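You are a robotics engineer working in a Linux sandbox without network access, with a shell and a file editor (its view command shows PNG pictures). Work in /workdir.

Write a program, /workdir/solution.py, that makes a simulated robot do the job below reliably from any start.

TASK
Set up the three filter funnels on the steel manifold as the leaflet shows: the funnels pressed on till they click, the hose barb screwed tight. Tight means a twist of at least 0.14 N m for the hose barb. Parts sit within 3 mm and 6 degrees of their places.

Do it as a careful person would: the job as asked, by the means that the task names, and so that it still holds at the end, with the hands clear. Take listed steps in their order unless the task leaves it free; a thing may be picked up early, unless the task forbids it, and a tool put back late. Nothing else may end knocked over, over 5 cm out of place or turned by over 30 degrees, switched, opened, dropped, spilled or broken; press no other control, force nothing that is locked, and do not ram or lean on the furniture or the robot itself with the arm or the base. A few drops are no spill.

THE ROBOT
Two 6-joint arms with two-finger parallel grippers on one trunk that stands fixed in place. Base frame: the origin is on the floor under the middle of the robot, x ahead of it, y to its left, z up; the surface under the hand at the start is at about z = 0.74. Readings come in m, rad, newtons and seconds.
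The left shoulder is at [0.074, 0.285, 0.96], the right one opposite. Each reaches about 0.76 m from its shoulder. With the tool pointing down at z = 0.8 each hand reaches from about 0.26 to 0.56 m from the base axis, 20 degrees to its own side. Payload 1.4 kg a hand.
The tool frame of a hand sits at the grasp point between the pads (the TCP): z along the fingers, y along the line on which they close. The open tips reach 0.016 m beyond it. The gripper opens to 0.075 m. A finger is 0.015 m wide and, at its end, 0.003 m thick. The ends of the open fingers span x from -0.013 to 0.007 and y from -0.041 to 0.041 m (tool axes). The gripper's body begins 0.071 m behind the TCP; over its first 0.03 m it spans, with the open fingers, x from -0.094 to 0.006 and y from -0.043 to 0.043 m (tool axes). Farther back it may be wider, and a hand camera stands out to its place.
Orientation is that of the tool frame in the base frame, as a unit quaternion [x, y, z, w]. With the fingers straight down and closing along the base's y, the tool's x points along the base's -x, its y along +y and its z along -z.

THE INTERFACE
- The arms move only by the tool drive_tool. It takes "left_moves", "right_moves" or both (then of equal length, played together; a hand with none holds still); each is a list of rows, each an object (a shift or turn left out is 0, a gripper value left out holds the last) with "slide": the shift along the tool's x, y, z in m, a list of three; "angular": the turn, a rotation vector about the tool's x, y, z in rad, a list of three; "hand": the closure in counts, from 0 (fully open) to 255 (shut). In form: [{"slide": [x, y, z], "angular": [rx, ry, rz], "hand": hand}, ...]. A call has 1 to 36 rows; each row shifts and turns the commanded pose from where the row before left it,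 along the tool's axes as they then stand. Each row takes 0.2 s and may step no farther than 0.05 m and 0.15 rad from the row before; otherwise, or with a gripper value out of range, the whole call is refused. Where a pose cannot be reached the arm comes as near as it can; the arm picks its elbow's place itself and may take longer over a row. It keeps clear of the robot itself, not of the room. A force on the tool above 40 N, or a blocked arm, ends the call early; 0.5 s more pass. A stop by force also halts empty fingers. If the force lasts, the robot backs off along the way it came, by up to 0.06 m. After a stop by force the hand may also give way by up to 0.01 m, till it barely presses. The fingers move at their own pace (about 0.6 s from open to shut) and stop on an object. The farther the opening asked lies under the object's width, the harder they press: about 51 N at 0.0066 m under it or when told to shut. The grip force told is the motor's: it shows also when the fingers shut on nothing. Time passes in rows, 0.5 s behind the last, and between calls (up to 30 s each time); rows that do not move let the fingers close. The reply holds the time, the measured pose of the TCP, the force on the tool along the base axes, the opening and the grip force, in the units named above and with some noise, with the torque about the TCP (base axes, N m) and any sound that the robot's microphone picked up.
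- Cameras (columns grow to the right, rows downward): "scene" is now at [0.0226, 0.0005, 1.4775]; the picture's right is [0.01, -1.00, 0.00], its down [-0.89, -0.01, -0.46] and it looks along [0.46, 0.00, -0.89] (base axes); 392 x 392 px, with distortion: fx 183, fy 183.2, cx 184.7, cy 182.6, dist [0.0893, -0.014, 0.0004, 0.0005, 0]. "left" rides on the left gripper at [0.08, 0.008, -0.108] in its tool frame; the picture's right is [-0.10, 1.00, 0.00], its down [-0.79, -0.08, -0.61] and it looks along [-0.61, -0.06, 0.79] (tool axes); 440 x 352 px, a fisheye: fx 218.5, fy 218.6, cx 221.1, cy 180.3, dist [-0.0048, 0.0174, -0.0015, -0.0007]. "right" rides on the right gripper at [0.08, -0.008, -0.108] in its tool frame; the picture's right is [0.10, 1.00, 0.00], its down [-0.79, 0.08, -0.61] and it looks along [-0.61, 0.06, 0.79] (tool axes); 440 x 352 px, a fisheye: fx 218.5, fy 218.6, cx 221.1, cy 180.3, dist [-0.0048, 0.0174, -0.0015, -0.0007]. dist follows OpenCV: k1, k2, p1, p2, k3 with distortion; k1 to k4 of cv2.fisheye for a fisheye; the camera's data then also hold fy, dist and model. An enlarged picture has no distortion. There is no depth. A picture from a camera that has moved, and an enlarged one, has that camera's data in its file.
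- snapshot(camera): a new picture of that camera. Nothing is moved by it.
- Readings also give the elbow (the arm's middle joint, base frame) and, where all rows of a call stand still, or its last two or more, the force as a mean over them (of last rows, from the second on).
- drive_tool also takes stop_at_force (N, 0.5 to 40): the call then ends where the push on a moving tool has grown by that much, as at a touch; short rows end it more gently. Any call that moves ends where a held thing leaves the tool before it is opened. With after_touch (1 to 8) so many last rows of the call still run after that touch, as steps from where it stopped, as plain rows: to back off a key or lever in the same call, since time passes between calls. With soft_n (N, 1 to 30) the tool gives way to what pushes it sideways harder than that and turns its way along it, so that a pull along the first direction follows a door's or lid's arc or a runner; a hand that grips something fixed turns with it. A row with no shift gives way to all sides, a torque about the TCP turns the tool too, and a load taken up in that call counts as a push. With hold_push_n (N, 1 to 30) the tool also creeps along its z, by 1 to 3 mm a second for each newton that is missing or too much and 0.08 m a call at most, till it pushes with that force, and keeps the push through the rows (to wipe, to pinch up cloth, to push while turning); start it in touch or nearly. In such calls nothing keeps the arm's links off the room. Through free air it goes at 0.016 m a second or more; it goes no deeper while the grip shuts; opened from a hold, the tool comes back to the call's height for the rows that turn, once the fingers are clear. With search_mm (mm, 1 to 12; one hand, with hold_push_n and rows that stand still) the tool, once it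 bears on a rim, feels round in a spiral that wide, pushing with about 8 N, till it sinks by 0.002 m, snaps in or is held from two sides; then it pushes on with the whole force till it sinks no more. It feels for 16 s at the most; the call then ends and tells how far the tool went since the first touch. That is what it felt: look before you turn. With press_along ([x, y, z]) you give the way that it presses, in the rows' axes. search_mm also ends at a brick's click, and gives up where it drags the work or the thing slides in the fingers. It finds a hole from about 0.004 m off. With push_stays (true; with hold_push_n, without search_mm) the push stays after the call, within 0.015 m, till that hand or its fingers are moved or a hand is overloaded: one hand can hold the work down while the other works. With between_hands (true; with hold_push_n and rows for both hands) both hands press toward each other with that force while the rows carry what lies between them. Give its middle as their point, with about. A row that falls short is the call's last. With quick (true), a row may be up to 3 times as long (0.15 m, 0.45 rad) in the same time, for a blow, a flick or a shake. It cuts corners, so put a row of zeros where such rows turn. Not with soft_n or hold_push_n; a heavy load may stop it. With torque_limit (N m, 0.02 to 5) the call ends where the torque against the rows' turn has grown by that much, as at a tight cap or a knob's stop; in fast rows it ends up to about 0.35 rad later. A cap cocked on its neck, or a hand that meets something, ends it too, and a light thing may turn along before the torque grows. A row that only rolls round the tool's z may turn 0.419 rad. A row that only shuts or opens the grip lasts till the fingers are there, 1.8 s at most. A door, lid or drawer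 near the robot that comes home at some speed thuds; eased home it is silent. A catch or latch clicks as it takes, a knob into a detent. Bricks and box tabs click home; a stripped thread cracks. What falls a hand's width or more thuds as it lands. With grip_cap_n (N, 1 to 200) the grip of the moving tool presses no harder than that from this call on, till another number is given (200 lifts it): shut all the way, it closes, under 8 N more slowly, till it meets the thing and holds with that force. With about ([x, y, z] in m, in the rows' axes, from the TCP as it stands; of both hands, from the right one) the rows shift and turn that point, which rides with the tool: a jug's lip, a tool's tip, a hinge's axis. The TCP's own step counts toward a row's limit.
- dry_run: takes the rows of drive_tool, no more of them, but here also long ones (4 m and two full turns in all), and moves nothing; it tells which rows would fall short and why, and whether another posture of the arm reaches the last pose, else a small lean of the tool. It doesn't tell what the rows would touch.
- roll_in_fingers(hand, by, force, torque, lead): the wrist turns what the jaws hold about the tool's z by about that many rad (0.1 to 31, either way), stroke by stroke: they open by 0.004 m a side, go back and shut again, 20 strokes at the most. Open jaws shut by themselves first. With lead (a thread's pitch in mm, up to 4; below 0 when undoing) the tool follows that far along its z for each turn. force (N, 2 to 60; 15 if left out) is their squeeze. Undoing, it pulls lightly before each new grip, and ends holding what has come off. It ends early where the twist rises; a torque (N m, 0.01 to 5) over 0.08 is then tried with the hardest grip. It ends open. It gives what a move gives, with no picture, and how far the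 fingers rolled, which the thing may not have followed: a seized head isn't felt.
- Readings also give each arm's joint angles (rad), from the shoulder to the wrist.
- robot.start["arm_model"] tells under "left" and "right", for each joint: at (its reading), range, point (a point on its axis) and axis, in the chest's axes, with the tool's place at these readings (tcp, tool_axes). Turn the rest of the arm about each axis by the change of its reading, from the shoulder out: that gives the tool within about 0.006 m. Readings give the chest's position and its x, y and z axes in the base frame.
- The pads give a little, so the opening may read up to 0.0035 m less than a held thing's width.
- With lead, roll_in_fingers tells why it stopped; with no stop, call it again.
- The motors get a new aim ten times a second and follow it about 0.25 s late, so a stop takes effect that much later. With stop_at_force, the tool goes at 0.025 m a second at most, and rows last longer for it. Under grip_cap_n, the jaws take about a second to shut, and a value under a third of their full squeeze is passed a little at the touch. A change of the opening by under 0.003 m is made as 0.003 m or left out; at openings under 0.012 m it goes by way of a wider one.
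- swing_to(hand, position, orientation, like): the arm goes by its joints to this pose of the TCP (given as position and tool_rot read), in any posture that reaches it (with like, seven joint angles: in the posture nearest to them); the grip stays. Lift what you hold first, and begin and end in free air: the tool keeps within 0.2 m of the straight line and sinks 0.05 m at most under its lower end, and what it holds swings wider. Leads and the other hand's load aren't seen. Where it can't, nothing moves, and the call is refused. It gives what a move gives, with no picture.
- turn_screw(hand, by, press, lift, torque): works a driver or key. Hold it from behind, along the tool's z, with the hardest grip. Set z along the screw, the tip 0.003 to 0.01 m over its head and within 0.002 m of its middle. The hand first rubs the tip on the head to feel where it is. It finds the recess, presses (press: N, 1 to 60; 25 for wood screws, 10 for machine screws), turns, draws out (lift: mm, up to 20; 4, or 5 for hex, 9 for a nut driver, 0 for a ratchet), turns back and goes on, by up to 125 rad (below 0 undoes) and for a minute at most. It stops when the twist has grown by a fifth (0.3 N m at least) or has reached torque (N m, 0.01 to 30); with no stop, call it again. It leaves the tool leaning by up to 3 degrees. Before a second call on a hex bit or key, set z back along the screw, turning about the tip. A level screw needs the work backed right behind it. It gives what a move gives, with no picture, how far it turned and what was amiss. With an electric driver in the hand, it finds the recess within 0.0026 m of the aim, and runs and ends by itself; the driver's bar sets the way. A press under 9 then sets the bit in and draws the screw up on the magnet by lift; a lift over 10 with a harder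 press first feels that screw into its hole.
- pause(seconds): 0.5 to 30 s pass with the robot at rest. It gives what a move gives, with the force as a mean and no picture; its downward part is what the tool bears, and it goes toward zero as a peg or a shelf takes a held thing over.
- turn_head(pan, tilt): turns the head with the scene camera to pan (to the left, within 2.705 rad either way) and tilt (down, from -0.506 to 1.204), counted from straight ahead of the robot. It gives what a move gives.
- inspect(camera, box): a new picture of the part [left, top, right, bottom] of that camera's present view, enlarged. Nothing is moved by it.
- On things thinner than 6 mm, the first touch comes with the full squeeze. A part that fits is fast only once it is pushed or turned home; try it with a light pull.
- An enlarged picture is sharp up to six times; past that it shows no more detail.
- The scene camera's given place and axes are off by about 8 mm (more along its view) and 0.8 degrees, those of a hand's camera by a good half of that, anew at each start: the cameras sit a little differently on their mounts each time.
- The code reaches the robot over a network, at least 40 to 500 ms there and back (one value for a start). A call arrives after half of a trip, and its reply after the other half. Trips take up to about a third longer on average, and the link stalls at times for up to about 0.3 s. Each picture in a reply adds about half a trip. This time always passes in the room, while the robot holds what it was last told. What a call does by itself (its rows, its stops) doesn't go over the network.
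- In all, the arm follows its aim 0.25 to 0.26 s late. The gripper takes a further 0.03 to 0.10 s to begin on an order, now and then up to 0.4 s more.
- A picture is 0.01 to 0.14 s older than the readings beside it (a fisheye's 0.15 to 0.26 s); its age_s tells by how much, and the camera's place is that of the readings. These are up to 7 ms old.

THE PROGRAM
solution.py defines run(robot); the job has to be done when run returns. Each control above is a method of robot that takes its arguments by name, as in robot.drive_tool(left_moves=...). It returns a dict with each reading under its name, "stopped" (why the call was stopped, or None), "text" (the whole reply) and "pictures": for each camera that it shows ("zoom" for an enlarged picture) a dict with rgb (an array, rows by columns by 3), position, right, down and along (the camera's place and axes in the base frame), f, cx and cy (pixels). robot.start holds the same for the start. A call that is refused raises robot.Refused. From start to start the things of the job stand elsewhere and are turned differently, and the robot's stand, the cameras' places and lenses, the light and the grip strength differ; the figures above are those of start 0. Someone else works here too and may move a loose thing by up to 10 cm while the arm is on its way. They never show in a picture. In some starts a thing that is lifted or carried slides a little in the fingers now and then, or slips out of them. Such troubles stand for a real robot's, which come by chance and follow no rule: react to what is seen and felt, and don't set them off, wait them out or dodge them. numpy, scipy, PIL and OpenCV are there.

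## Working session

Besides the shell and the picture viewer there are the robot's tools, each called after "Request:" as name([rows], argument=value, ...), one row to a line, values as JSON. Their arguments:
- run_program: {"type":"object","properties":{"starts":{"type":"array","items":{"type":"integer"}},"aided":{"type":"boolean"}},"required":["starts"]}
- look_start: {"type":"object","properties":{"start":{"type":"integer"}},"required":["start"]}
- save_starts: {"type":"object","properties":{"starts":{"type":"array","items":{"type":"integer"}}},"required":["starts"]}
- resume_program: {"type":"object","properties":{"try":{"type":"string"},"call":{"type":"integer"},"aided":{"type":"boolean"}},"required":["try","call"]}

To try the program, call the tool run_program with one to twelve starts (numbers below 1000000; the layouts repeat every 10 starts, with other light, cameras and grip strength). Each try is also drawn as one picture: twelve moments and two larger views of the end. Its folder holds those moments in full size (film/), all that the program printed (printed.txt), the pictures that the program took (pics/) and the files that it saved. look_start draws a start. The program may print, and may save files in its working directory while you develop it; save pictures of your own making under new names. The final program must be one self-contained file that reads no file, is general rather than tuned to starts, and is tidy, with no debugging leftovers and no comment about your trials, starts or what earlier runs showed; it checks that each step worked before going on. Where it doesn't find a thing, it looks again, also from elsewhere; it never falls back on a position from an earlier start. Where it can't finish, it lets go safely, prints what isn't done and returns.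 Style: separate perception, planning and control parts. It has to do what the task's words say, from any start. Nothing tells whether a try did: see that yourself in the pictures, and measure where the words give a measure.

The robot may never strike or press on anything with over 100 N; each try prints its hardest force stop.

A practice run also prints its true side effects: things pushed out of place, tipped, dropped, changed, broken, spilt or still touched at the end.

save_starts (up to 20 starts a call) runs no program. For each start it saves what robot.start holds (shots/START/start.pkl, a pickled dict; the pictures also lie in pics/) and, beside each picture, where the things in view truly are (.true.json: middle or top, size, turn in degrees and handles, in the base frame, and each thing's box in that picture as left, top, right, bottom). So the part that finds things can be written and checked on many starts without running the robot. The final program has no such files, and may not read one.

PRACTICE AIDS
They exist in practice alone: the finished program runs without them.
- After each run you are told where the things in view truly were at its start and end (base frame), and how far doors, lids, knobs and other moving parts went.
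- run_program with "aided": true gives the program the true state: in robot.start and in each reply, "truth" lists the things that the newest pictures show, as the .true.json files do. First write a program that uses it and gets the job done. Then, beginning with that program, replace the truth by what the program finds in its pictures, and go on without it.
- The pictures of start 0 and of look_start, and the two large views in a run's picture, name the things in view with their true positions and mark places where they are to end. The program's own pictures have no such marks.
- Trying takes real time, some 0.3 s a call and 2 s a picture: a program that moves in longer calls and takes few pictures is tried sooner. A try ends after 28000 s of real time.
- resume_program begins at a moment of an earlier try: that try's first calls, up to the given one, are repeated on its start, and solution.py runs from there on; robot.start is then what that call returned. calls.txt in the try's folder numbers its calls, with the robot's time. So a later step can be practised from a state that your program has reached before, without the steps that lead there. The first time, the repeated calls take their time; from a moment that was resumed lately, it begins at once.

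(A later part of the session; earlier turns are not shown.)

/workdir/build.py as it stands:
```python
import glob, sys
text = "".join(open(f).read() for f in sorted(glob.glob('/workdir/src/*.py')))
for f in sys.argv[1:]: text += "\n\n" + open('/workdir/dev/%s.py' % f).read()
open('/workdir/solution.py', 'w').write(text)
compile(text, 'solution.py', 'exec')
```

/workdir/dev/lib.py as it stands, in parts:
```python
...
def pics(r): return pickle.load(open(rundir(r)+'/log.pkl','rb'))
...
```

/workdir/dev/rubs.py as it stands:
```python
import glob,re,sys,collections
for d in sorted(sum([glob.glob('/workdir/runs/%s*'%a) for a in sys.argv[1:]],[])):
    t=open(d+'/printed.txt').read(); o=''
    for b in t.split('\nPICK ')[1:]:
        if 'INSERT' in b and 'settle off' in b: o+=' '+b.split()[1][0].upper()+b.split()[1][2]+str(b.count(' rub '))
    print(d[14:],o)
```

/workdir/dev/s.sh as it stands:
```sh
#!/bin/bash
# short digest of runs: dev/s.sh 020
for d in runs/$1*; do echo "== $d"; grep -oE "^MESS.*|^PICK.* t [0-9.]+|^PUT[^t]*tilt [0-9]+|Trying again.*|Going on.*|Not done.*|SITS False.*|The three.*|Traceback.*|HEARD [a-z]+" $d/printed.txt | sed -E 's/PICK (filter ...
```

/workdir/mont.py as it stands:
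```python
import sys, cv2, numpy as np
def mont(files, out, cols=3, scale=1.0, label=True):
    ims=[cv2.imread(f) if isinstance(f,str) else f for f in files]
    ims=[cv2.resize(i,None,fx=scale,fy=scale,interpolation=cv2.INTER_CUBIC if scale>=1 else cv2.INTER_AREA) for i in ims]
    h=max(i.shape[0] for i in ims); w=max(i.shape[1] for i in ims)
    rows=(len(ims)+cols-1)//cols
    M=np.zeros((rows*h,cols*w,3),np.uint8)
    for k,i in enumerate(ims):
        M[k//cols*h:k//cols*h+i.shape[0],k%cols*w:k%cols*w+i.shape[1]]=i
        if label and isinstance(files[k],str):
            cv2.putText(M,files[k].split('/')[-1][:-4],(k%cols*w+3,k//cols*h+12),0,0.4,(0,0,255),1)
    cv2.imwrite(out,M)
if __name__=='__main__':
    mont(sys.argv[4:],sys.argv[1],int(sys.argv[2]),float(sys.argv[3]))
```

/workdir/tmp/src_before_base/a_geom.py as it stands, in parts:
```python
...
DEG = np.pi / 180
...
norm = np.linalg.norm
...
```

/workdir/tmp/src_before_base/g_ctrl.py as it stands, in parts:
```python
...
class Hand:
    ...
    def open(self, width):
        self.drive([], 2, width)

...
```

Request:
run_program(starts=[125,127,120,126])

```text
start 125: the program ran to its end; ended at 1174 s after 472 calls; force stops 0; side effects: none; picture: runs/033_start125/film.png
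truly, at the start (base frame, m): filter base middle [0.635, -0.194, 0.769], turned -159.0 degrees; filter support middle [0.458, 0.188, 0.758], turned 52.0 degrees; funnel lid middle [0.681, 0.086, 0.76], turned 176.0 degrees; filter base middle [0.491, -0.226, 0.769], turned 24.0 degrees; filter support middle [0.392, -0.107, 0.757], turned 95.0 degrees; funnel lid middle [0.517, 0.273, 0.76], turned -96.0 degrees; filter base middle [0.472, -0.048, 0.769], turned 175.0 degrees; filter support middle [0.391, 0.063, 0.758], turned -137.0 degrees; funnel lid middle [0.405, 0.382, 0.76], turned 81.0 degrees; filter funnel middle [0.634, -0.328, 0.776], turned 26.0 degrees; filter funnel middle [0.485, -0.331, 0.776], turned 23.0 degrees; filter funnel middle [0.349, -0.327, 0.773], turned 129.0 degrees; hose barb middle [0.535, 0.413, 0.753], turned 158.0 degrees; blue work board middle [0.527, 0.03, 0.75], turned -90.0 degrees; steel manifold middle [0.577, 0.03, 0.778], turned -90.0 degrees
truly, at the end (base frame, m): filter base middle [0.58, -0.056, 0.811], turned -158.0 degrees; funnel lid middle [0.58, -0.056, 0.901], turned 151.0 degrees; filter base middle [0.579, 0.045, 0.811], turned 49.0 degrees; funnel lid middle [0.578, 0.144, 0.901], turned -103.0 degrees; filter base middle [0.578, 0.144, 0.811], turned -158.0 degrees; funnel lid middle [0.579, 0.045, 0.901], turned 44.0 degrees; filter funnel middle [0.58, -0.056, 0.86], turned -178.0 degrees; filter funnel middle [0.579, 0.045, 0.86], turned -180.0 degrees; filter funnel middle [0.578, 0.144, 0.86], turned -177.0 degrees; hose barb middle [0.581, -0.127, 0.816], turned -49.0 degrees
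2 s0 t1.00 h 0.8 
    shut  45 F [-0.8  0.1 -0.0] w24.7 [-1 -2  3 -2  1 -5] M -0.03 M 0.11 M 0.09 M 0.37 M 0.29 
    press off [3.2 0.7 1.6] tilt [-0.8  0.1] 0 F [-1.0 -1.1  1.0] w24.5 [  0  -5  -1 -11   0   3]  <snap 17> 
   pic 126 scene | all q0.89 s4 |  lid q0.93 s0 t1.00 h -0.3 
    SITS True [-0.8 -0.2 -0.3] [-0.3  0.2] 
   pic 127 scene | all q0.89 s2 |  lid q0.92 s0 t1.00 h -0.3 
    SITS True [-0.1  0.7 -0.3] [-0.3  0.1] 
   pic 128 scene | all q0.90 s1 |  lid q0.92 s0 t1.00 h -0.2 
    SITS True [-0.2 -0.2 -0.2] [-0.1 -0.0] The three funnels are set up and the hose barb is tight.

                                                                                                                                                                                                                                                                                                                                                                                                                                                                                                                                                                                                                                                                                                                                                                                                                                                                                                                                                                                                                                                                                                                                                                                                                                                                                                                                                                                                                                                                                                                                                                                                                                                                                                                                                                                                                                                                          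                                                                                                  .

start 127: the program ran to its end; ended at 1501 s after 546 calls; force stops 0; side effects: none; picture: runs/033_start127/film.png
truly, at the start (base frame, m): filter base middle [0.724, -0.267, 0.769], turned 157.0 degrees; filter support middle [0.512, 0.101, 0.757], turned 162.0 degrees; funnel lid middle [0.673, 0.209, 0.76], turned 15.0 degrees; filter base middle [0.453, -0.268, 0.769], turned 45.0 degrees; filter support middle [0.419, 0.138, 0.757], turned -90.0 degrees; funnel lid middle [0.461, 0.311, 0.76], turned -91.0 degrees; filter base middle [0.482, -0.05, 0.769], turned -51.0 degrees; filter support middle [0.403, -0.085, 0.75], turned -43.0 degrees; funnel lid middle [0.403, 0.052, 0.758], turned -112.0 degrees; filter funnel middle [0.573, -0.328, 0.776], turned -2.0 degrees; filter funnel middle [0.567, -0.49, 0.768], turned -112.0 degrees; filter funnel middle [0.427, -0.413, 0.773], turned -33.0 degrees; hose barb middle [0.588, 0.33, 0.761], turned 160.0 degrees
truly, at the end (base frame, m): filter base middle [0.628, -0.105, 0.811], turned -172.0 degrees; funnel lid middle [0.627, 0.095, 0.901], turned -7.0 degrees; filter base middle [0.627, -0.005, 0.811], turned 107.0 degrees; funnel lid middle [0.627, -0.005, 0.901], turned -114.0 degrees; filter base middle [0.628, 0.095, 0.811], turned -14.0 degrees; funnel lid middle [0.628, -0.104, 0.901], turned 135.0 degrees; filter funnel middle [0.627, -0.005, 0.86], turned 94.0 degrees; filter funnel middle [0.628, -0.105, 0.86], turned 115.0 degrees; filter funnel middle [0.628, 0.095, 0.86], turned 159.0 degrees; hose barb middle [0.628, -0.177, 0.816], turned -95.0 degrees
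t1.00 | barb q0.79 s0 t1.00 h 0.6 
    shut  45 F [ 0.5 -0.2  0.3] w24.6 [-1 -1 -2  4  3 -4] M 0.22 
    press off [-1.0 -1.1  0.4] tilt [-0.8 -1.0] 0 F [ 0.2 -1.4 -0.3] w24.6 [ 1 -2 -7  1 -1 -2]  <snap 23> 
   pic 152 scene | all q0.27 s7 | all q0.88 s7 |  lid q0.89 s0 t1.00 h -0.7 
    SITS True [ 0.2  0.8 -0.7] [-0.7  0.3] 
   pic 153 scene | all q0.88 s3 |  lid q0.88 s0 t1.00 h -0.5 
    SITS True [-0.7 -0.2 -0.5] [-0.7 -0.0] 
   pic 154 scene | all q0.89 s2 |  lid q0.89 s0 t1.00 h -0.3 
    SITS True [-0.6 -0.3 -0.3] [-0.1 -0.0] The three funnels are set up and the hose barb is tight.

                                                                                                                                                                                                                                                                                                                                                                                                                                                                                                                                                                                                                                                                                                                                                                                                                                                                                                                                                                                                                                                                                                                                                                                                                                                                                                                                                                                                                                                                                                                                                                                                                                                                                                                                                                                                                                                                          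                                                                                                  .

start 120: the program ran to its end; ended at 840 s after 390 calls; force stops 0; side effects: none; picture: runs/033_start120/film.png
truly, at the start (base frame, m): filter base middle [0.492, -0.213, 0.769], turned -90.0 degrees; filter support middle [0.253, 0.174, 0.75], turned -9.0 degrees; funnel lid middle [0.541, 0.265, 0.76], turned 136.0 degrees; filter base middle [0.368, -0.216, 0.769], turned 66.0 degrees; filter support middle [0.325, -0.066, 0.757], turned -177.0 degrees; funnel lid middle [0.285, 0.355, 0.76], turned 65.0 degrees; filter base middle [0.264, -0.25, 0.769], turned 64.0 degrees; filter support middle [0.37, 0.18, 0.757], turned 91.0 degrees; funnel lid middle [0.381, 0.274, 0.76], turned 131.0 degrees; filter funnel middle [0.415, -0.376, 0.768], turned 171.0 degrees; filter funnel middle [0.504, -0.411, 0.768], turned -106.0 degrees; filter funnel middle [0.284, -0.365, 0.773], turned -85.0 degrees; hose barb middle [0.465, 0.462, 0.753], turned -106.0 degrees; blue work board middle [0.427, 0.03, 0.75], turned -90.0 degrees; steel manifold middle [0.477, 0.03, 0.778], turned -90.0 degrees
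truly, at the end (base frame, m): filter base middle [0.476, 0.044, 0.811], turned -60.0 degrees; funnel lid middle [0.476, 0.045, 0.901], turned 113.0 degrees; filter base middle [0.477, 0.145, 0.811], turned 107.0 degrees; funnel lid middle [0.476, 0.145, 0.901], turned -24.0 degrees; filter base middle [0.475, -0.056, 0.811], turned 7.0 degrees; funnel lid middle [0.475, -0.055, 0.901], turned 93.0 degrees; filter funnel middle [0.475, -0.056, 0.86], turned -69.0 degrees; filter funnel middle [0.477, 0.145, 0.86], turned -179.0 degrees; filter funnel middle [0.476, 0.044, 0.86], turned 153.0 degrees; hose barb middle [0.475, -0.128, 0.816], turned 117.0 degrees
arb q0.83 s0 t1.00 | barb q0.85 s0 t1.00 h 0.2 
    shut  45 F [0.7 0.2 0.1] w24.7 [ 0  0  3 -5 -1  2] M -0.02 M 0.23 
    press off [0.7 0.1 1.4] tilt [-0.5 -0.1] 0 F [ 0.3 -0.5 -0.5] w24.7 [ 1 -1 -7  7 -4 -2]  <snap 14> 
   pic 109 scene | all q0.93 s7 |  lid q0.96 s0 t1.00 h -0.7 
    SITS True [-0.5  0.5 -0.7] [-0.4 -0.1] 
   pic 110 scene | all q0.93 s3 |  lid q0.95 s0 t1.00 h -0.5 
    SITS True [-0.6  0.6 -0.5] [-0.2 -0.1] 
   pic 111 scene | all q0.94 s1 |  lid q0.93 s0 t1.00 h -0.3 
    SITS True [-0.7 -0.2 -0.3] [-0.2 -0.1] The three funnels are set up and the hose barb is tight.

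                                                                                                                                                                                                                                                                                                                                                                                                                                                                                                                                                                                                                                                                                                                                                                                                                                                                                                                                                                                                                                                                                                                                                                                                                                                                                                                                                                                                                                                                                                                                                                                                                                                                                                                                                                                                                                                                                                                                                                            .

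start 126: the program ran to its end; ended at 1056 s after 429 calls; force stops 0; side effects: none; picture: runs/033_start126/film.png
truly, at the start (base frame, m): filter base middle [0.559, -0.242, 0.769], turned 100.0 degrees; filter support middle [0.423, 0.122, 0.757], turned -107.0 degrees; funnel lid middle [0.61, 0.207, 0.76], turned -65.0 degrees; filter base middle [0.425, -0.265, 0.769], turned -98.0 degrees; filter support middle [0.38, -0.014, 0.757], turned 179.0 degrees; funnel lid middle [0.308, 0.066, 0.76], turned 93.0 degrees; filter base middle [0.33, -0.238, 0.769], turned -170.0 degrees; filter support middle [0.438, -0.115, 0.757], turned -4.0 degrees; funnel lid middle [0.321, 0.265, 0.76], turned -15.0 degrees; filter funnel middle [0.593, -0.346, 0.776], turned -10.0 degrees; filter funnel middle [0.416, -0.534, 0.768], turned 71.0 degrees; filter funnel middle [0.34, -0.411, 0.773], turned -37.0 degrees; hose barb middle [0.487, 0.348, 0.761], turned 4.0 degrees; blue work board middle [0.477, -0.02, 0.75], turned -90.0 degrees; steel manifold middle [0.527, -0.02, 0.778], turned -90.0 degrees
truly, at the end (base frame, m): filter base middle [0.527, -0.106, 0.811], turned -169.0 degrees; funnel lid middle [0.529, -0.005, 0.901], turned -88.0 degrees; filter base middle [0.527, 0.094, 0.811], turned -79.0 degrees; funnel lid middle [0.527, -0.105, 0.901], turned -12.0 degrees; filter base middle [0.528, -0.005, 0.811], turned 157.0 degrees; funnel lid middle [0.528, 0.095, 0.901], turned 22.0 degrees; filter funnel middle [0.527, -0.106, 0.86], turned 161.0 degrees; filter funnel middle [0.527, 0.094, 0.86], turned 62.0 degrees; filter funnel middle [0.528, -0.005, 0.86], turned 157.0 degrees; hose barb middle [0.528, -0.177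, 0.816], turned -71.0 degrees
81 s0 t1.00 h 0.4 
    shut  45 F [ 0.8  0.0 -0.0] w24.6 [ -1   5 -11  11   0  -6] M 0.08 M 0.22 M 0.37 M 0.10 M 0.24 
    press off [3.6 1.0 1.5] tilt [-1.2 -0.1] 0 F [ 0.0 -0.7 -0.2] w24.6 [ 1 -3 -5 -4  0  1]  <snap 17> 
   pic 121 scene | all q0.90 s5 |  lid q0.93 s0 t1.00 h -0.8 
    SITS True [-0.3  0.2 -0.8] [-0.4  0.0] 
   pic 122 scene | all q0.90 s4 |  lid q0.92 s0 t1.00 h -0.6 
    SITS True [ 0.3  0.4 -0.6] [-0.2  0.1] 
   pic 123 scene | all q0.92 s2 |  lid q0.93 s0 t1.00 h -0.1 
    SITS True [-0.2  0.0 -0.1] [-0.0  0.0] The three funnels are set up and the hose barb is tight.

                                                                                                                                                                                                                                                                                                                                                                                                                                                                                                                                                                                                                                                                                                                                                                                                                                                                                                                                                                                                                                                                                                                                                                                                                                                                                                                                                                                                                                                                                                                                                                                                                                                                                                                                                                                                                                           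                                                                                                                                 .
```

```bash
cd /workdir; dev/s.sh 033 1800; python3 dev/rubs.py 031 033; for d in runs/033*; do echo $d; grep -E "^    shut  45" $d/printed.txt | sed -E 's/.*\] M/M/; s/M //g' | tr '\n' '|' | tail -c 420; echo; done
```

```text
== runs/033_start120
 base left 40 from0 | t 39.5 | base right 30 from0 | t 81.8 | base right 15 from1 | t 119.4 | support right 20 from0 | t 149.5 | support left 20 from1 | t 177.9 | support left 10 from1 | t 218.6 | funnel right 60 from91 | t 248.5 snap | funnel right 66 from98 | t 305.3 snap | funnel right -54 from91 | t 361.4 snap | lid left 40 from1 | t 413.7 | lid left 30 from0 | t 449.7 | lid left 20 from1 | t 486.1 | barb left -48 from90 | t 517.9 PUT | tilt 90 | barb right 60 from90 | t 573.9 The three funnels are set up and the hose barb is tight. 

== runs/033_start125
 funnel right 54 from82 | t 41.6 PUT | tilt 0 | lid left 50 from1 | t 99.1 PUT | tilt 0 | base left 30 from1 | t 145.5 | base right 45 from1 | t 182.3 | base right 35 from0 | t 232.2 | support right 40 from0 | t 270.4 | support left 40 from6 | t 312.4 | support left 45 from35 | t 359.5 | funnel left 42 from1 | t 404.9 snap | funnel right 84 from90 | t 457.4 snap | funnel right 120 from90 | t 549.0 PUT | tilt 91 | funnel right 54 from91 | t 605.7 snap | lid left 50 from1 | t 669.2 | lid left 45 from0 | t 719.4 | lid left 40 from1 | t 758.2 | barb left -54 from90 | t 789.4 PUT | tilt 90 | barb right 60 from91 | t 853.5 The three funnels are set up and the hose barb is tight. 

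== runs/033_start126
 base right 45 from1 | t 44.2 | base right 35 from0 | t 84.4 !!: the filter base is no longer where it was. | base right 30 from0 | t 98.5 | base right 20 from0 | t 140.2 | support right 30 from1 | t 180.0 | support left 25 from1 | t 212.3 | support left 35 from1 | t 257.8 | funnel right 84 from90 | t 295.6 snap | funnel right 72 from100 | t 389.9 snap | funnel right 114 from91 | t 452.0 PUT | tilt 91 | funnel right 60 from91 | t 516.1 snap | lid right 30 from19 | t 579.4 | lid left 40 from1 | t 617.8 | lid left 30 from1 | t 662.3 | barb left 120 from90 | t 696.1 PUT | tilt 90 | barb right 60 from90 | t 761.0 The three funnels are set up and the hose barb is tight. 

== runs/033_start127
 base left 40 from1 | t 55.1 !!: stopped in row 3 (left hand): the held thing left the tool | base left 40 from1 | t 94.5 | base right 50 from1 | t 151.3 !!: stopped in row 3 (right hand): the held thing left the tool | base right 45 from1 | t 191.1 | base right 50 from0 | t 239.1 | support right 40 from1 | t 282.6 | support left 40 from2 | t 323.9 | support right 45 from1 | t 376.1 | funnel right 78 from90 | t 431.2 !!: stopped in row 3 (right hand): the held thing left the tool Going on, though stopped in row 1 (right hand): the held thing left the tool !!: the filter funnel doesn't show in the fingers. | funnel right 84 from101 | t 505.4 snap | funnel right 84 from91 | t 616.3 snap | funnel right -54 from91 | t 698.1 snap | lid right 45 from16 | t 763.2 | lid left 50 from1 | t 811.9 | lid left 45 from2 | t 871.2 | barb left -54 from91 | t 921.3 PUT | tilt 90 | barb right 66 from91 | t 985.4 PUT | tilt 90 | barb right 60 from90 | t 1055.1 The three funnels are set up and the hose barb is tight. 

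031_start100  Bs0 Bs0 Bs0 Sp0 Sp0 Sp0 Fn0 Fn0 Fn0 Ld0 Ld0 Ld0 Br0
031_start101  Bs0 Bs0 Bs0 Sp0 Sp0 Sp0 Fn0 Fn0 Fn0 Ld0 Ld0 Ld0 Br1
031_start102  Bs0 Bs0 Bs0 Sp0 Sp0 Sp0 Fn0 Fn0 Fn0 Ld0 Ld0 Ld0 Br2
031_start103  Bs1 Bs0 Bs0 Sp0 Sp0 Sp0 Fn0 Fn0 Fn0 Ld0 Ld0 Ld0 Br1
031_start104  Bs0 Bs0 Bs0 Sp0 Sp0 Sp0 Fn0 Fn0 Fn0 Ld0 Ld0 Ld0 Br1
031_start105  Bs1 Bs0 Bs0 Sp0 Sp0 Sp1 Fn0 Fn0 Fn0 Ld0 Ld0 Ld0 Br6
031_start106  Bs1 Bs0 Bs0 Sp0 Sp0 Sp0 Fn0 Fn0 Fn0 Ld0 Ld0 Ld0 Br0
031_start107  Bs0 Bs0 Bs1 Sp0 Sp0 Sp0 Fn0 Fn0 Fn0 Ld0 Ld1 Ld0
031_start108  Bs0 Bs0 Bs0 Sp0 Sp0 Sp0 Fn0 Fn0 Fn0 Ld0 Ld0 Ld0 Br0
031_start109  Bs0 Bs0 Bs0 Sp0 Sp0
033_start120  Bs0 Bs0 Bs0 Sp0 Sp0 Sp0 Fn0 Fn0 Fn0 Ld0 Ld0 Ld0 Br0
033_start125  Bs0 Bs0 Bs0 Sp1 Sp1 Sp0 Fn0 Fn0 Fn1 Ld0 Ld0 Ld0 Br1
033_start126  Bs0 Bs0 Bs0 Sp0 Sp0 Sp0 Fn0 Fn0 Fn1 Ld0 Ld0 Ld0 Br0
033_start127  Bs0 Bs0 Bs0 Sp0 Sp0 Sp0 Fn0 Fn1 Fn0 Ld0 Ld0 Ld0 Br1
runs/033_start120
0.06 |0.01 |0.00 |0.02 |0.05 |0.02 |0.01 |0.05 |-0.01 |0.04 0.03 0.06 0.04 0.06 0.05 0.01 0.07 |0.06 -0.01 0.01 0.04 0.00 0.05 0.15 0.21 |-0.02 0.23 |
runs/033_start125
0.04 |0.03 |0.02 |0.03 |0.03 |0.07 |0.01 |0.03 |0.04 |0.04 |0.06 |0.06 |0.04 0.02 0.01 0.05 -0.00 0.02 |-0.03 0.11 0.09 0.37 0.29 |
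runs/033_start126
-0.00 |0.00 |0.02 |0.07 |0.04 |0.04 |0.03 |0.04 |0.00 |0.05 |0.03 |0.03 -0.01 0.00 0.01 0.12 0.06 0.10 |0.08 0.22 0.37 0.10 0.24 |
runs/033_start127
0.05 |0.04 |0.02 |-0.00 |0.02 |0.03 |0.01 |0.04 |-0.01 |0.03 |0.02 |-0.02 |0.03 |0.06 |0.03 |-0.03 |0.03 -0.02 -0.00 0.05 0.03 |0.07 0.12 0.10 0.20 0.32 |0.22 |
```

```bash
cd /workdir && for d in runs/02[5-9]* runs/03[0-2]*; do if grep -q "barb is tight" $d/printed.txt; then echo -n "${d:5} "; grep -E "^    shut  45" $d/printed.txt | sed -E 's/.*\] M/M/; s/M //g; s/0\././g' | tr '\n' '|' | tail -c 60; echo; fi; done; grep -l -i "crack" runs/*/printed.txt | head; grep -ho "HEARD [^ ]* [^ ]* [^ ]*" runs/03*/printed.txt | cut -d' ' -f2 | sort | uniq -c
```

```text
027_start6 05 |.02 -.01 .05 -.01 .03 .04 .17 |.01 .12 .23 .16 .20 .25 |
027_start7 |-.04 |.01 |.05 |-.00 .04 .02 .02 .06 .07 |.06 .22 .37 .35 |
028_start0 .03 .03 .09 |-.04 .01 .01 .07 .06 .01 .09 .17 |.09 .26 .33 |
028_start3 2 |.00 |.07 |.02 .02 .04 .02 .03 .04 .10 |-.00 .16 .35 .23 |
028_start8 .04 .03 -.01 .04 .08 |.04 .01 .04 .01 .16 |.14 .16 .27 .25 |
028_start9 |.02 |.02 |.00 |.02 |.03 |.02 |.07 |.03 |.25 |-.16 .27 .29 |
029_start21 .02 .03 .01 |.04 .02 .01 -.01 .02 .04 |.06 .06 .12 .40 .37 |
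029_start22 .00 |.04 |.03 .00 .05 .02 .01 .02 |.06 .09 .17 .34 .15 .30 |
029_start24 |.06 |.03 |.04 |.05 .02 -.01 .07 .05 .01 .10 |-.12 .25 .31 |
029_start25  |-.03 |.01 |.04 .04 .03 .03 .01 .05 |-.00 .12 .16 .28 .28 |
029_start26 .04 |.03 .06 -.02 .03 .07 .03 .08 |.08 .15 .28 .17 .22 .31 |
029_start27 |.08 .06 .06 .05 .02 |.07 .15 .12 .20 .16 |.19 .23 .10 .31 |
029_start29 2 .09 .00 |.03 .03 -.01 -.01 -.00 .05 |.03 .04 .12 .37 .38 |
030_start31 .00 .03 .05 |.02 .03 .01 .03 .03 .02 |-.00 .08 .14 .29 .23 |
030_start36 01 |.03 |.03 -.02 .04 .03 .06 .04 |.04 .06 .16 .35 .13 .42 |
031_start100 .06 .06 .01 .06 |.02 .07 .07 .03 .00 .03 .16 .22 |-.04 .26 |
031_start101 .03 .02 |.04 .01 .06 .04 .03 .07 |-.00 .07 .20 .26 .18 .26 |
031_start102 05 |.06 .05 .03 .01 .07 .06 |-.01 .06 .13 .19 .24 .13 |.21 |
031_start103  |.04 |.04 |.03 |-.04 .01 .03 .03 .06 .03 .07 .24 |.11 .25 |
031_start104  .02 .04 .06 |.03 .03 .03 .06 .05 .05 .09 |.05 .15 .23 .28 |
031_start105 00 .01 .04 .07 |-.03 .06 .03 .05 .07 .13 |-.11 .16 .47 .39 |
031_start106 -.03 |.05 .03 .01 .05 .02 .02 .06 |.11 .08 .38 .17 .22 .27 |
031_start108 6 |.02 |.03 |.02 -.02 .06 .01 .01 .04 |.00 .03 .11 .23 .28 |
032_start110 02 |.04 |.03 .02 .02 .07 .07 .04 .08 |-.00 .16 .53 .13 .33 |
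032_start113 03 |.05 |.05 |.10 |.02 |.03 |.03 |.08 |.08 .18 .29 .18 .27 |
```

```bash
cd /workdir && sed -i "s/print('\\\\n'+' '\*1900+'.')/print('\\\\n'+' '*2400+'.')/" dev/log.py && grep -c 2400 dev/log.py && python3 build.py log
```

```text
1
```

Request:
run_program(starts=[121,122,123,124,128,129,135,137])

```text
start 121: the program ran to its end; ended at 978 s after 436 calls; force stops 0; side effects: none; picture: runs/034_start121/film.png
truly, at the start (base frame, m): filter base middle [0.492, -0.313, 0.769], turned -90.0 degrees; filter support middle [0.305, 0.011, 0.758], turned -116.0 degrees; funnel lid middle [0.492, 0.175, 0.76], turned -90.0 degrees; filter base middle [0.384, -0.353, 0.769], turned -103.0 degrees; filter support middle [0.263, -0.13, 0.757], turned -89.0 degrees; funnel lid middle [0.399, 0.175, 0.76], turned -90.0 degrees; filter base middle [0.284, -0.288, 0.769], turned 99.0 degrees; filter support middle [0.32, -0.212, 0.757], turned 45.0 degrees; funnel lid middle [0.291, 0.2, 0.76], turned -36.0 degrees; filter funnel middle [0.482, -0.463, 0.773], turned -91.0 degrees; filter funnel middle [0.389, -0.503, 0.768], turned -151.0 degrees; filter funnel middle [0.306, -0.405, 0.783], turned -90.0 degrees; hose barb middle [0.512, 0.27, 0.761], turned -147.0 degrees; blue work board middle [0.427, -0.07, 0.75], turned -90.0 degrees; steel manifold middle [0.477, -0.07, 0.778], turned -90.0 degrees
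truly, at the end (base frame, m): filter base middle [0.476, -0.056, 0.811], turned -63.0 degrees; funnel lid middle [0.477, -0.055, 0.901], turned -116.0 degrees; filter base middle [0.477, 0.045, 0.811], turned -62.0 degrees; funnel lid middle [0.475, -0.155, 0.901], turned -117.0 degrees; filter base middle [0.476, -0.155, 0.811], turned 57.0 degrees; funnel lid middle [0.476, 0.045, 0.901], turned 4.0 degrees; filter funnel middle [0.476, -0.155, 0.86], turned -140.0 degrees; filter funnel middle [0.476, -0.056, 0.86], turned 170.0 degrees; filter funnel middle [0.477, 0.045, 0.86], turned 0.0 degrees; hose barb middle [0.476, -0.227, 0.816], turned -110.0 degrees
 SITS True [-0.4  0.4 -0.3] [-0.0 -0.0] The three funnels are set up and the hose barb is tight.

                                                                                                                                                                                                                                                                                                                                                                                                                                                                                                                                                                                                                                                                                                                                                                                                                                                                                                                                                                                                                                                                                                                                                                                                                                                                                                                                                                                                                                                                                                                                                                                                                                                                                        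                                                                                                                                                                                                                                                                                                                                                                                                                                                                                                                                                                                                                                                                                                                                                                                                        .

start 122: the program ran to its end; ended at 1251 s after 485 calls; force stops 0; side effects: none; picture: runs/034_start122/film.png
truly, at the start (base frame, m): filter base middle [0.514, -0.293, 0.769], turned 15.0 degrees; filter support middle [0.332, 0.213, 0.757], turned 170.0 degrees; funnel lid middle [0.492, 0.175, 0.76], turned -90.0 degrees; filter base middle [0.42, -0.33, 0.769], turned 5.0 degrees; filter support middle [0.31, -0.067, 0.757], turned 108.0 degrees; funnel lid middle [0.331, 0.289, 0.76], turned 138.0 degrees; filter base middle [0.341, -0.351, 0.769], turned -157.0 degrees; filter support middle [0.33, -0.444, 0.757], turned -161.0 degrees; funnel lid middle [0.251, 0.061, 0.758], turned 81.0 degrees; filter funnel middle [0.483, -0.498, 0.768], turned 171.0 degrees; filter funnel middle [0.476, -0.417, 0.776], turned 116.0 degrees; filter funnel middle [0.35, -0.214, 0.776], turned -25.0 degrees; hose barb middle [0.46, 0.263, 0.761], turned -124.0 degrees; blue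 work board middle [0.427, -0.07, 0.75], turned -90.0 degrees; steel manifold middle [0.477, -0.07, 0.778], turned -90.0 degrees
truly, at the end (base frame, m): filter base middle [0.477, -0.056, 0.811], turned 46.0 degrees; funnel lid middle [0.614, -0.284, 0.762], turned 145.0 degrees; funnel lid middle [0.477, -0.055, 0.901], turned 148.0 degrees; filter base middle [0.477, -0.155, 0.811], turned -117.0 degrees; funnel lid middle [0.478, 0.045, 0.901], turned -41.0 degrees; filter funnel middle [0.477, -0.155, 0.86], turned -91.0 degrees; filter funnel middle [0.477, 0.045, 0.86], turned 173.0 degrees; filter funnel middle [0.477, -0.056, 0.86], turned 148.0 degrees; hose barb middle [0.477, -0.227, 0.816], turned -107.0 degrees
g a funnel lid to its place.
 <snap 37> Not done: 1 x funnel lid fitted, last check of the lids.

                                                                                                                                                                                                                                                                                                                                                                                                                                                                                                                                                                                                                                                                                                                                                                                                                                                                                                                                                                                                                                                                                                                                                                                                                                                                                                                                                                                                                                                                                                                                                                                                                     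                                                                                                                                                                                                                                                                                                                                                                                                                                                                                                                                                                                                                                                                                                                                                                                                                                                                           .

start 123: the program ran to its end; ended at 995 s after 408 calls; force stops 0; side effects: none; picture: runs/034_start123/film.png
truly, at the start (base frame, m): filter base middle [0.525, -0.216, 0.769], turned 91.0 degrees; filter support middle [0.3, -0.101, 0.757], turned -142.0 degrees; funnel lid middle [0.492, 0.275, 0.76], turned -90.0 degrees; filter base middle [0.419, -0.225, 0.769], turned 16.0 degrees; filter support middle [0.376, -0.046, 0.757], turned -4.0 degrees; funnel lid middle [0.399, 0.275, 0.76], turned -90.0 degrees; filter base middle [0.326, -0.232, 0.769], turned 175.0 degrees; filter support middle [0.342, 0.21, 0.757], turned 179.0 degrees; funnel lid middle [0.295, 0.301, 0.76], turned -166.0 degrees; filter funnel middle [0.542, -0.394, 0.767], turned -168.0 degrees; filter funnel middle [0.466, -0.343, 0.776], turned 6.0 degrees; filter funnel middle [0.314, -0.317, 0.776], turned -175.0 degrees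; hose barb middle [0.504, 0.366, 0.761], turned 134.0 degrees; blue work board middle [0.427, 0.03, 0.75], turned -90.0 degrees; steel manifold middle [0.477, 0.03, 0.778], turned -90.0 degrees
truly, at the end (base frame, m): filter base middle [0.476, 0.045, 0.811], turned 119.0 degrees; funnel lid middle [0.476, 0.045, 0.901], turned -99.0 degrees; filter base middle [0.477, 0.144, 0.811], turned 52.0 degrees; funnel lid middle [0.474, -0.056, 0.901], turned -94.0 degrees; funnel lid middle [0.476, 0.144, 0.901], turned 103.0 degrees; filter funnel middle [0.477, 0.144, 0.86], turned 167.0 degrees; filter funnel middle [0.476, 0.045, 0.86], turned 168.0 degrees; filter funnel middle [0.474, -0.056, 0.86], turned 171.0 degrees; hose barb middle [0.474, -0.127, 0.816], turned -87.0 degrees
 SITS True [-0.6 -0.5 -0.4] [-0.1 -0.1] The three funnels are set up and the hose barb is tight.

                                                                                                                                                                                                                                                                                                                                                                                                                                                                                                                                                                                                                                                                                                                                                                                                                                                                                                                                                                                                                                                                                                                                                                                                                                                                                                                                                                                                                                                                                                                                                         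                                                                                                                                                                                                                                                                                                                                                                                                                                                                                                                                                                                                                                                                                                                                                                                                                                                                                                                                       .

start 124: the program ran to its end; ended at 930 s after 429 calls; force stops 0; side effects: none; picture: runs/034_start124/film.png
truly, at the start (base frame, m): filter base middle [0.579, -0.238, 0.769], turned -3.0 degrees; filter support middle [0.287, 0.09, 0.757], turned -77.0 degrees; funnel lid middle [0.492, 0.225, 0.76], turned -90.0 degrees; filter base middle [0.399, -0.263, 0.769], turned -90.0 degrees; filter support middle [0.271, 0.024, 0.757], turned 82.0 degrees; funnel lid middle [0.348, 0.372, 0.758], turned -2.0 degrees; filter base middle [0.27, -0.228, 0.769], turned -110.0 degrees; filter support middle [0.386, -0.181, 0.757], turned -101.0 degrees; funnel lid middle [0.267, 0.282, 0.76], turned 30.0 degrees; filter funnel middle [0.503, -0.441, 0.768], turned -153.0 degrees; filter funnel middle [0.409, -0.369, 0.776], turned -121.0 degrees;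 filter funnel middle [0.268, -0.334, 0.775], turned -80.0 degrees; hose barb middle [0.432, 0.37, 0.753], turned 19.0 degrees; blue work board middle [0.427, -0.02, 0.75], turned -90.0 degrees; steel manifold middle [0.477, -0.02, 0.778], turned -90.0 degrees
truly, at the end (base frame, m): filter base middle [0.477, -0.005, 0.811], turned 17.0 degrees; funnel lid middle [0.477, -0.105, 0.901], turned -112.0 degrees; filter base middle [0.477, 0.094, 0.811], turned -63.0 degrees; funnel lid middle [0.477, -0.006, 0.901], turned -83.0 degrees; filter base middle [0.478, -0.106, 0.811], turned -153.0 degrees; funnel lid middle [0.477, 0.094, 0.901], turned 25.0 degrees; filter funnel middle [0.478, -0.106, 0.86], turned -84.0 degrees; filter funnel middle [0.477, -0.005, 0.86], turned 165.0 degrees; filter funnel middle [0.477, 0.094, 0.86], turned 139.0 degrees; hose barb middle [0.478, -0.177, 0.816], turned 152.0 degrees
 SITS True [-0.8 -0.5 -0.5] [-0.0  0.0] The three funnels are set up and the hose barb is tight.

                                                                                                                                                                                                                                                                                                                                                                                                                                                                                                                                                                                                                                                                                                                                                                                                                                                                                                                                                                                                                                                                                                                                                                                                                                                                                                                                                                                                                  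                                                                                                                                                                                                                                                                                                                                                                                                                                                                                                                                                                                                                                                                                                                                                                                                                                                                                                                                                                                                                                                                              .

start 128: the program ran to its end; ended at 1013 s after 455 calls; force stops 0; side effects: none; picture: runs/034_start128/film.png
truly, at the start (base frame, m): filter base middle [0.556, -0.309, 0.769], turned -21.0 degrees; filter support middle [0.341, 0.099, 0.758], turned 2.0 degrees; funnel lid middle [0.511, 0.179, 0.76], turned -127.0 degrees; filter base middle [0.299, -0.447, 0.769], turned 25.0 degrees; filter support middle [0.379, -0.134, 0.757], turned 97.0 degrees; funnel lid middle [0.25, 0.019, 0.758], turned -73.0 degrees; filter base middle [0.358, -0.236, 0.769], turned -4.0 degrees; filter support middle [0.416, -0.353, 0.757], turned 66.0 degrees; funnel lid middle [0.301, 0.288, 0.76], turned 180.0 degrees; filter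 funnel middle [0.562, -0.382, 0.776], turned 14.0 degrees; filter funnel middle [0.429, -0.502, 0.768], turned -161.0 degrees; filter funnel middle [0.272, -0.304, 0.775], turned 78.0 degrees; hose barb middle [0.431, 0.223, 0.761], turned -158.0 degrees; blue work board middle [0.427, -0.07, 0.75], turned -90.0 degrees; steel manifold middle [0.477, -0.07, 0.778], turned -90.0 degrees
truly, at the end (base frame, m): funnel lid middle [0.477, -0.156, 0.901], turned -176.0 degrees; filter base middle [0.477, -0.055, 0.811], turned 109.0 degrees; funnel lid middle [0.477, 0.045, 0.901], turned -176.0 degrees; filter base middle [0.478, 0.045, 0.811], turned 10.0 degrees; funnel lid middle [0.476, -0.056, 0.901], turned -158.0 degrees; filter funnel middle [0.477, -0.055, 0.86], turned 67.0 degrees; filter funnel middle [0.477, -0.155, 0.86], turned -163.0 degrees; filter funnel middle [0.478, 0.045, 0.86], turned 146.0 degrees; hose barb middle [0.477, -0.227, 0.816], turned -102.0 degrees
 SITS True [ 0.2  0.5 -0.6] [-0.1 -0.1] The three funnels are set up and the hose barb is tight.

                                                                                                                                                                                                                                                                                                                                                                                                                                                                                                                                                                                                                                                                                                                                                                                                                                                                                                                                                                                                                                                                                                                                                                                                                                                                                                                                               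                                                                                                                                                                                                                                                                                                                                                                                                                                                                                                                                                                                                                                                                                                                                                                                                                                                                                                                                                                                                                                                                                                                                                 .

start 129: the program ran to its end; ended at 889 s after 404 calls; force stops 0; side effects: none; picture: runs/034_start129/film.png
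truly, at the start (base frame, m): filter base middle [0.582, -0.227, 0.769], turned 179.0 degrees; filter support middle [0.319, 0.309, 0.757], turned -144.0 degrees; funnel lid middle [0.558, 0.176, 0.76], turned 47.0 degrees; filter base middle [0.399, -0.313, 0.769], turned -90.0 degrees; filter support middle [0.296, -0.054, 0.758], turned -108.0 degrees; funnel lid middle [0.377, 0.069, 0.76], turned -94.0 degrees; filter base middle [0.306, -0.313, 0.769], turned -90.0 degrees; filter support middle [0.284, -0.426, 0.757], turned 60.0 degrees; funnel lid middle [0.366, 0.185, 0.76], turned 35.0 degrees; filter funnel middle [0.448, -0.394, 0.776], turned 95.0 degrees; filter funnel middle [0.434, -0.497, 0.768], turned 159.0 degrees; filter funnel middle [0.309, -0.226, 0.776], turned -69.0 degrees; hose barb middle [0.378, 0.292, 0.761], turned -80.0 degrees; blue work board middle [0.427, -0.07, 0.75], turned -90.0 degrees; steel manifold middle [0.477, -0.07, 0.778], turned -90.0 degrees
truly, at the end (base frame, m): filter base middle [0.477, 0.045, 0.811], turned -152.0 degrees; funnel lid middle [0.477, 0.044, 0.901], turned 40.0 degrees; filter base middle [0.478, -0.055, 0.811], turned -59.0 degrees; funnel lid middle [0.477, -0.155, 0.901], turned -124.0 degrees; filter base middle [0.478, -0.155, 0.811], turned -31.0 degrees; funnel lid middle [0.478, -0.056, 0.901], turned -10.0 degrees; filter funnel middle [0.478, -0.055, 0.86], turned -139.0 degrees; filter funnel middle [0.478, -0.155, 0.86], turned -83.0 degrees; filter funnel middle [0.477, 0.045, 0.86], turned 159.0 degrees; hose barb middle [0.478, -0.227, 0.816], turned -96.0 degrees
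 SITS True [-0.6 -0.7 -0.4] [-0.1  0.0] The three funnels are set up and the hose barb is tight.

                                                                                                                                                                                                                                                                                                                                                                                                                                                                                                                                                                                                                                                                                                                                                                                                                                                                                                                                                                                                                                                                                                                                                                                                                                                                                                                                                                                                                                                                                                                                                                                                                                                                                                                                                                                                                                                                                                                                                                                                                                                                                                                                                                                                                                                                                                                                                                                              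                                                                                                  .

start 135: the program ran to its end; ended at 1203 s after 497 calls; force stops 0; side effects: none; picture: runs/034_start135/film.png
truly, at the start (base frame, m): filter base middle [0.635, -0.194, 0.769], turned -159.0 degrees; filter support middle [0.458, 0.188, 0.758], turned 52.0 degrees; funnel lid middle [0.681, 0.086, 0.76], turned 176.0 degrees; filter base middle [0.491, -0.226, 0.769], turned 24.0 degrees; filter support middle [0.392, -0.107, 0.757], turned 95.0 degrees; funnel lid middle [0.517, 0.273, 0.76], turned -96.0 degrees; filter base middle [0.472, -0.048, 0.769], turned 175.0 degrees; filter support middle [0.391, 0.063, 0.758], turned -137.0 degrees; funnel lid middle [0.405, 0.382, 0.76], turned 81.0 degrees; filter funnel middle [0.634, -0.328, 0.776], turned 26.0 degrees; filter funnel middle [0.485, -0.331, 0.776], turned 23.0 degrees; filter funnel middle [0.349, -0.327, 0.773], turned 129.0 degrees; hose barb middle [0.535, 0.413, 0.753], turned 158.0 degrees
truly, at the end (base frame, m): filter base middle [0.579, -0.055, 0.811], turned -147.0 degrees; funnel lid middle [0.579, -0.055, 0.901], turned 152.0 degrees; filter base middle [0.578, 0.044, 0.811], turned 55.0 degrees; funnel lid middle [0.576, 0.145, 0.901], turned -105.0 degrees; filter base middle [0.577, 0.145, 0.811], turned -157.0 degrees; funnel lid middle [0.579, 0.045, 0.901], turned 42.0 degrees; filter funnel middle [0.579, -0.055, 0.86], turned -167.0 degrees; filter funnel middle [0.578, 0.044, 0.86], turned 177.0 degrees; filter funnel middle [0.577, 0.145, 0.86], turned -177.0 degrees; hose barb middle [0.579, -0.127, 0.816], turned -63.0 degrees
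 SITS True [-0.5  0.3 -0.5] [-0.0 -0.0] The three funnels are set up and the hose barb is tight.

                                                                                                                                                                                                                                                                                                                                                                                                                                                                                                                                                                                                                                                                                                                                                                                                                                                                                                                                                                                                                                                                                                                                                                                                                                                                                                                                                                                                                                                                                                                                                                                                                                                                                                                                                                                                                                                                                                                                                                                                                                                                                                                                                                                                                                                                                                                                                                                              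                                                                                                  .

start 137: the program ran to its end; ended at 1058 s after 454 calls; force stops 0; side effects: none; picture: runs/034_start137/film.png
truly, at the start (base frame, m): filter base middle [0.724, -0.267, 0.769], turned 157.0 degrees; filter support middle [0.512, 0.101, 0.757], turned 162.0 degrees; funnel lid middle [0.673, 0.209, 0.76], turned 15.0 degrees; filter base middle [0.453, -0.268, 0.769], turned 45.0 degrees; filter support middle [0.419, 0.138, 0.757], turned -90.0 degrees; funnel lid middle [0.461, 0.311, 0.76], turned -91.0 degrees; filter base middle [0.482, -0.05, 0.769], turned -51.0 degrees; filter support middle [0.403, -0.085, 0.75], turned -43.0 degrees; funnel lid middle [0.403, 0.052, 0.758], turned -112.0 degrees; filter funnel middle [0.573, -0.328, 0.776], turned -2.0 degrees; filter funnel middle [0.567, -0.49, 0.768], turned -112.0 degrees; filter funnel middle [0.427, -0.413, 0.773], turned -33.0 degrees; hose barb middle [0.588, 0.33, 0.761], turned 160.0 degrees; blue work board middle [0.577, -0.02, 0.75], turned -90.0 degrees; steel manifold middle [0.627, -0.02, 0.778], turned -90.0 degrees
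truly, at the end (base frame, m): filter base middle [0.578, -0.11, 0.811], turned -180.0 degrees; funnel lid middle [0.616, 0.088, 0.901], turned 3.0 degrees; filter base middle [0.598, -0.011, 0.811], turned 56.0 degrees; funnel lid middle [0.597, -0.011, 0.901], turned -118.0 degrees; filter base middle [0.617, 0.087, 0.811], turned -49.0 degrees; funnel lid middle [0.577, -0.109, 0.901], turned -161.0 degrees; filter funnel middle [0.598, -0.011, 0.86], turned 99.0 degrees; filter funnel middle [0.578, -0.11, 0.86], turned 132.0 degrees; filter funnel middle [0.617, 0.087, 0.86], turned 147.0 degrees; hose barb middle [0.566, -0.18, 0.816], turned -75.0 degrees
 SITS True [-0.6  0.0 -0.4] [-0.1 -0.0] The three funnels are set up and the hose barb is tight.

                                                                                                                                                                                                                                                                                                                                                                                                                                                                                                                                                                                                                                                                                                                                                                                                                                                                                                                                                                                                                                                                                                                                                                                                                                                                                                                                                                                                                                                                                                                                                                                                                                                                                           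                                                                                                                                                                                                                                                                                                                                                                                                                                                                                                                                                                                                                                                                                                                                                                                                     .
```

```bash
cd /workdir; for d in runs/034*; do echo "== $d $(grep -oE 'Trying again.*|Going on.*' $d/printed.txt | cut -c14-90 | uniq -c | tr -s ' ' | tr '\n' ';')"; done; dev/s.sh 034_start122 1100; python3 dev/rubs.py 034; grep -n "confirm.*lid" runs/034_start122/printed.txt | tail -12 | head -5 | cut -c1-150
```

```text
== runs/034_start121  1 the filter support lies otherwise than it seemed.;
== runs/034_start122  1 the manifold is no longer where it was.; 1 a lid has come off its funnel.; 1 the funnel lid is no longer where it was.; 9 no way was found to bring a funnel lid to its place.;
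== runs/034_start123  1 the fingers didn't close on the filter support.; 1 the filter support is no longer where it was.;
== runs/034_start124  1 the left arm stopped short: stopped in row 8 (left hand): the held thing lef;
== runs/034_start128  1 the left arm stopped short: stopped in row 11 (left hand): the held thing le;
== runs/034_start129 
== runs/034_start135  1 the manifold is no longer where it was.;
== runs/034_start137  1 row 5 steps farther than a row can; nothing moved.; 1 the right hand has no room to hold the filter funnel there.;
== runs/034_start122
 base right 30 from1 | t 53.4 | base right 20 from1 | t 90.6 | base right 15 from1 | t 131.0 | support left 20 from0 | t 167.7 | support right 20 from1 | t 211.2 | support right 15 from1 | t 263.8 | funnel right -48 from91 | t 306.6 snap | funnel right 78 from91 | t 372.9 snap | funnel right -54 from91 | t 435.6 snap | lid left 45 from1 | t 491.1 | lid left 35 from1 | t 537.1 | lid right 50 from14 | t 576.0 | barb left -48 from89 | t 625.3 PUT | tilt 90 | barb right 60 from91 | t 694.4 !!: the manifold is no longer where it was. SITS False | [2.5 2.2] !!: a lid has come off its funnel. | lid left 100 from3 | t 1052.2 !!: the funnel lid is no longer where it was. !!: no way was found to bring a funnel lid to its place. !!: no way was found to bring a funnel lid to its place. !!: no way was found to bring a funnel lid to its place. !!: no way was found to bring a funnel lid to its place. !!: no way was found to bring a funnel lid to its place. !!: no way was found to bring a funnel lid to its place. !!: no way was found to bring a funnel lid to its place. !!: no way was found to bring 

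034_start121  Bs0 Bs0 Bs0 Sp1 Sp0 Sp0 Fn1 Fn0 Fn1 Ld0 Ld0 Ld0 Br2
034_start122  Bs0 Bs0 Bs0 Sp0 Sp1 Sp0 Fn0 Fn0 Fn0 Ld0 Ld0 Ld0 Br1
034_start123  Bs0 Bs0 Bs0 Sp0 Sp0 Sp0 Fn0 Fn1 Fn1 Ld0 Ld0 Ld0 Br1
034_start124  Bs0 Bs0 Bs0 Sp0 Sp0 Sp1 Fn0 Fn0 Fn0 Ld0 Ld0 Ld0 Br1
034_start128  Bs0 Bs0 Bs0 Sp0 Sp0 Sp0 Fn0 Fn0 Fn1 Ld0 Ld0 Ld0 Br1
034_start129  Bs1 Bs0 Bs0 Sp0 Sp0 Sp0 Fn1 Fn0 Fn0 Ld0 Ld0 Ld0 Br1
034_start135  Bs0 Bs1 Bs0 Sp1 Sp0 Sp1 Fn0 Fn1 Fn1 Ld1 Ld0 Ld0 Br2
034_start137  Bs0 Bs0 Bs0 Sp1 Sp0 Sp0 Fn0 Fn0 Fn0 Fn1 Ld0 Ld0 Ld0 Br0
343:      confirm 124 funnel lid False 
344:      confirm 124 funnel lid False Trying again: no way was found to bring a funnel lid to its place.
359:      confirm 130 funnel lid True q0.88 s1 t0.96 [ 623.5 -290.7  754.5] tilt 141 
362:      confirm 139 funnel lid True q0.76 s10 t1.00 [ 618.5 -288.2  758.0] tilt 129 
363:      confirm 139 funnel lid True q0.86 s17 t1.00 [ 618.8 -289.1  761.4] tilt 128 Trying again: no way was found to bring a funnel lid to its plac
```

```bash
cd /workdir && OMP_NUM_THREADS=1 python3 - <<'EOF'
exec(open('/workdir/dev/lib.py').read())
P=pics('034_start137'); last=None
for i,p in enumerate(P):
    m=[T for n,s,T in p['things'] if n=='manifold']
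    if m and (last is None or norm((m[0]-last)[:2,3])>.003): last=m[0]; print(i,last[:2,3]*1e3,np.arctan2(last[1,0],last[0,0])/DEG)
EOF
```

```text
1 [632.9  -20.03] 0.027564897292306646
57 [630.08 -17.88] -0.753715898921663
67 [637.89 -13.5 ] 0.3901756983446029
69 [641.92 -12.97] 0.5925308581979498
70 [607.47 -22.91] -11.169086388033492
79 [603.21 -24.04] -11.566445949629289
99 [599.84 -24.61] -11.681351580661596
103 [603.08 -25.1 ] -10.910096979360938
105 [606.67 -19.94] -10.349445811758581
121 [603.94 -23.71] -10.949558225109678
```

```bash
cd /workdir && sed -n '/pic 67 /,/pic 72 /p' runs/034_start137/printed.txt | cut -c1-260; echo; grep -n "manifold is no" runs/034_start122/printed.txt | cut -c1-300; sed -n '/SITS False/,$p' runs/034_start122/printed.txt | head -3 | cut -c1-300;  grep -B8 "SITS False" runs/034_start122/printed.txt | cut -c1-300
```

```text
   pic 67 right | all q0.65 s30 | all q0.77 s2 | all q0.79 s1 | all q0.68 s1 
   pic 68 right | all q0.80 s4 | all q0.83 s0 | nnel q0.95 s1 t0.73 [-2.1 -0.1  0.4] [-0.0 -0.4] | nnel q0.95 s1 t0.73 [-2.0 -0.1  0.4] [ 0.0 -0.4] h 36.4 
    settle off [ 1.2  0.0 10.3] tilt [0.1 0.2] err [ 1.3  0.2 -2.7] F [ 0.3 -0.1  0.1] w53.6 [-1 -6 -5  6 -9 -5] 
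    settle off [ 0.4  0.2 12.2] tilt [0.0 0.1] err [ 0.4  0.2 -0.8] F [ 1.4  0.5 -0.7] w53.6 [  0 -10  10  -7  -7   0] 
   pic 69 right | all q0.38 s1 | all q0.91 s4 | nnel q0.93 s0 t0.67 | nnel q0.93 s0 t0.71 h 11.1 
    settle off [0.1 1.3 6.5] tilt [-0.4 -0.2] err [-0.2  1.1  3.0] F [ 2.3 -0.2 -0.2] w53.6 [ -2  17 -34  19  -4  -5] Trying again: row 5 steps farther than a row can; nothing moved.
 <snap 9>  <snap 10> 
INSERT -0.1 Trying again: the right hand has no room to hold the filter funnel there.
 <snap 11>  <snap 12> 
PUT [ 546.7 -217.6  776.2] tilt 91 
   pic 70 right | all q0.55 s2 | all q0.49 s0 | all q0.51 s1 | all q0.72 s20 | all q0.79 s1 
   pic 71 right | nnel q0.97 s0 t0.83 | nnel q0.97 s0 t0.83 
    settle  err [ 1.3 -0.4  0.4] F [0.0 0.0 0.4] w53.6 [ 3 -3 -1  0  6  3]  <snap 13> 
PICK filter funnel right pitch -48 from91 [ 511.7 -217.7  776.2] t 487.3 
   pic 72 right | all q0.81 s5 | all q0.76 s0 | all q0.77 s0 | all q0.80 s1 

323:   pic 113 right | all q0.39 s2 | all q0.46 s1 | all q0.45 s1 | all q0.39 s2 Trying again: the manifold is no longer where it was.
    SITS False [ -0.0  -0.3 -14.7] [2.5 2.2] Trying again: a lid has come off its funnel.
 <snap 17>  <snap 18> 
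PICK funnel lid left pitch 100 from3 [ 481.1 -159.1  887.2] t 1052.2 
   pic 111 scene | all q0.87 s3 |  lid q0.59 s0 t0.05 |  lid q0.70 s1 t0.04 [-0.9  1.5 -1.3] [4.3 5.6] h -0.5 
   pic 112 right | all q0.75 s2 | all q0.64 s0 | all q0.65 s0 | all q0.74 s0 
   pic 113 right | all q0.39 s2 | all q0.46 s1 | all q0.45 s1 | all q0.39 s2 Trying again: the manifold is no longer where it was.
 <snap 15>  <snap 16> 
   pic 114 scene 
   pic 115 scene | all q0.62 s14 | all q0.88 s27 |  lid q0.57 s0 t0.08 |  lid q0.68 s1 t0.05 [-1.6  1.7 -1.9] [4.0 5.4] h -0.0 
   pic 116 right | all q0.78 s0 | all q0.77 s0 | all q0.79 s0 | all q0.79 s0 
   pic 117 right | all q0.46 s15 | all q0.42 s1 | all q0.46 s1 | all q0.46 s15 |  lid q0.28 s4 t0.46 |  lid q0.54 s16 t0.66 [  1.9  -1.7 -11.9] [-11.7 -23.2] |  lid q0.82 s1 t1.00 [ -0.8  -0.7 -14.6] [-2.2  2.5] h -14.7 
    SITS False [ -0.0  -0.3 -14.7] [2.5 2.2] Trying again: a lid has come off its funnel.
```

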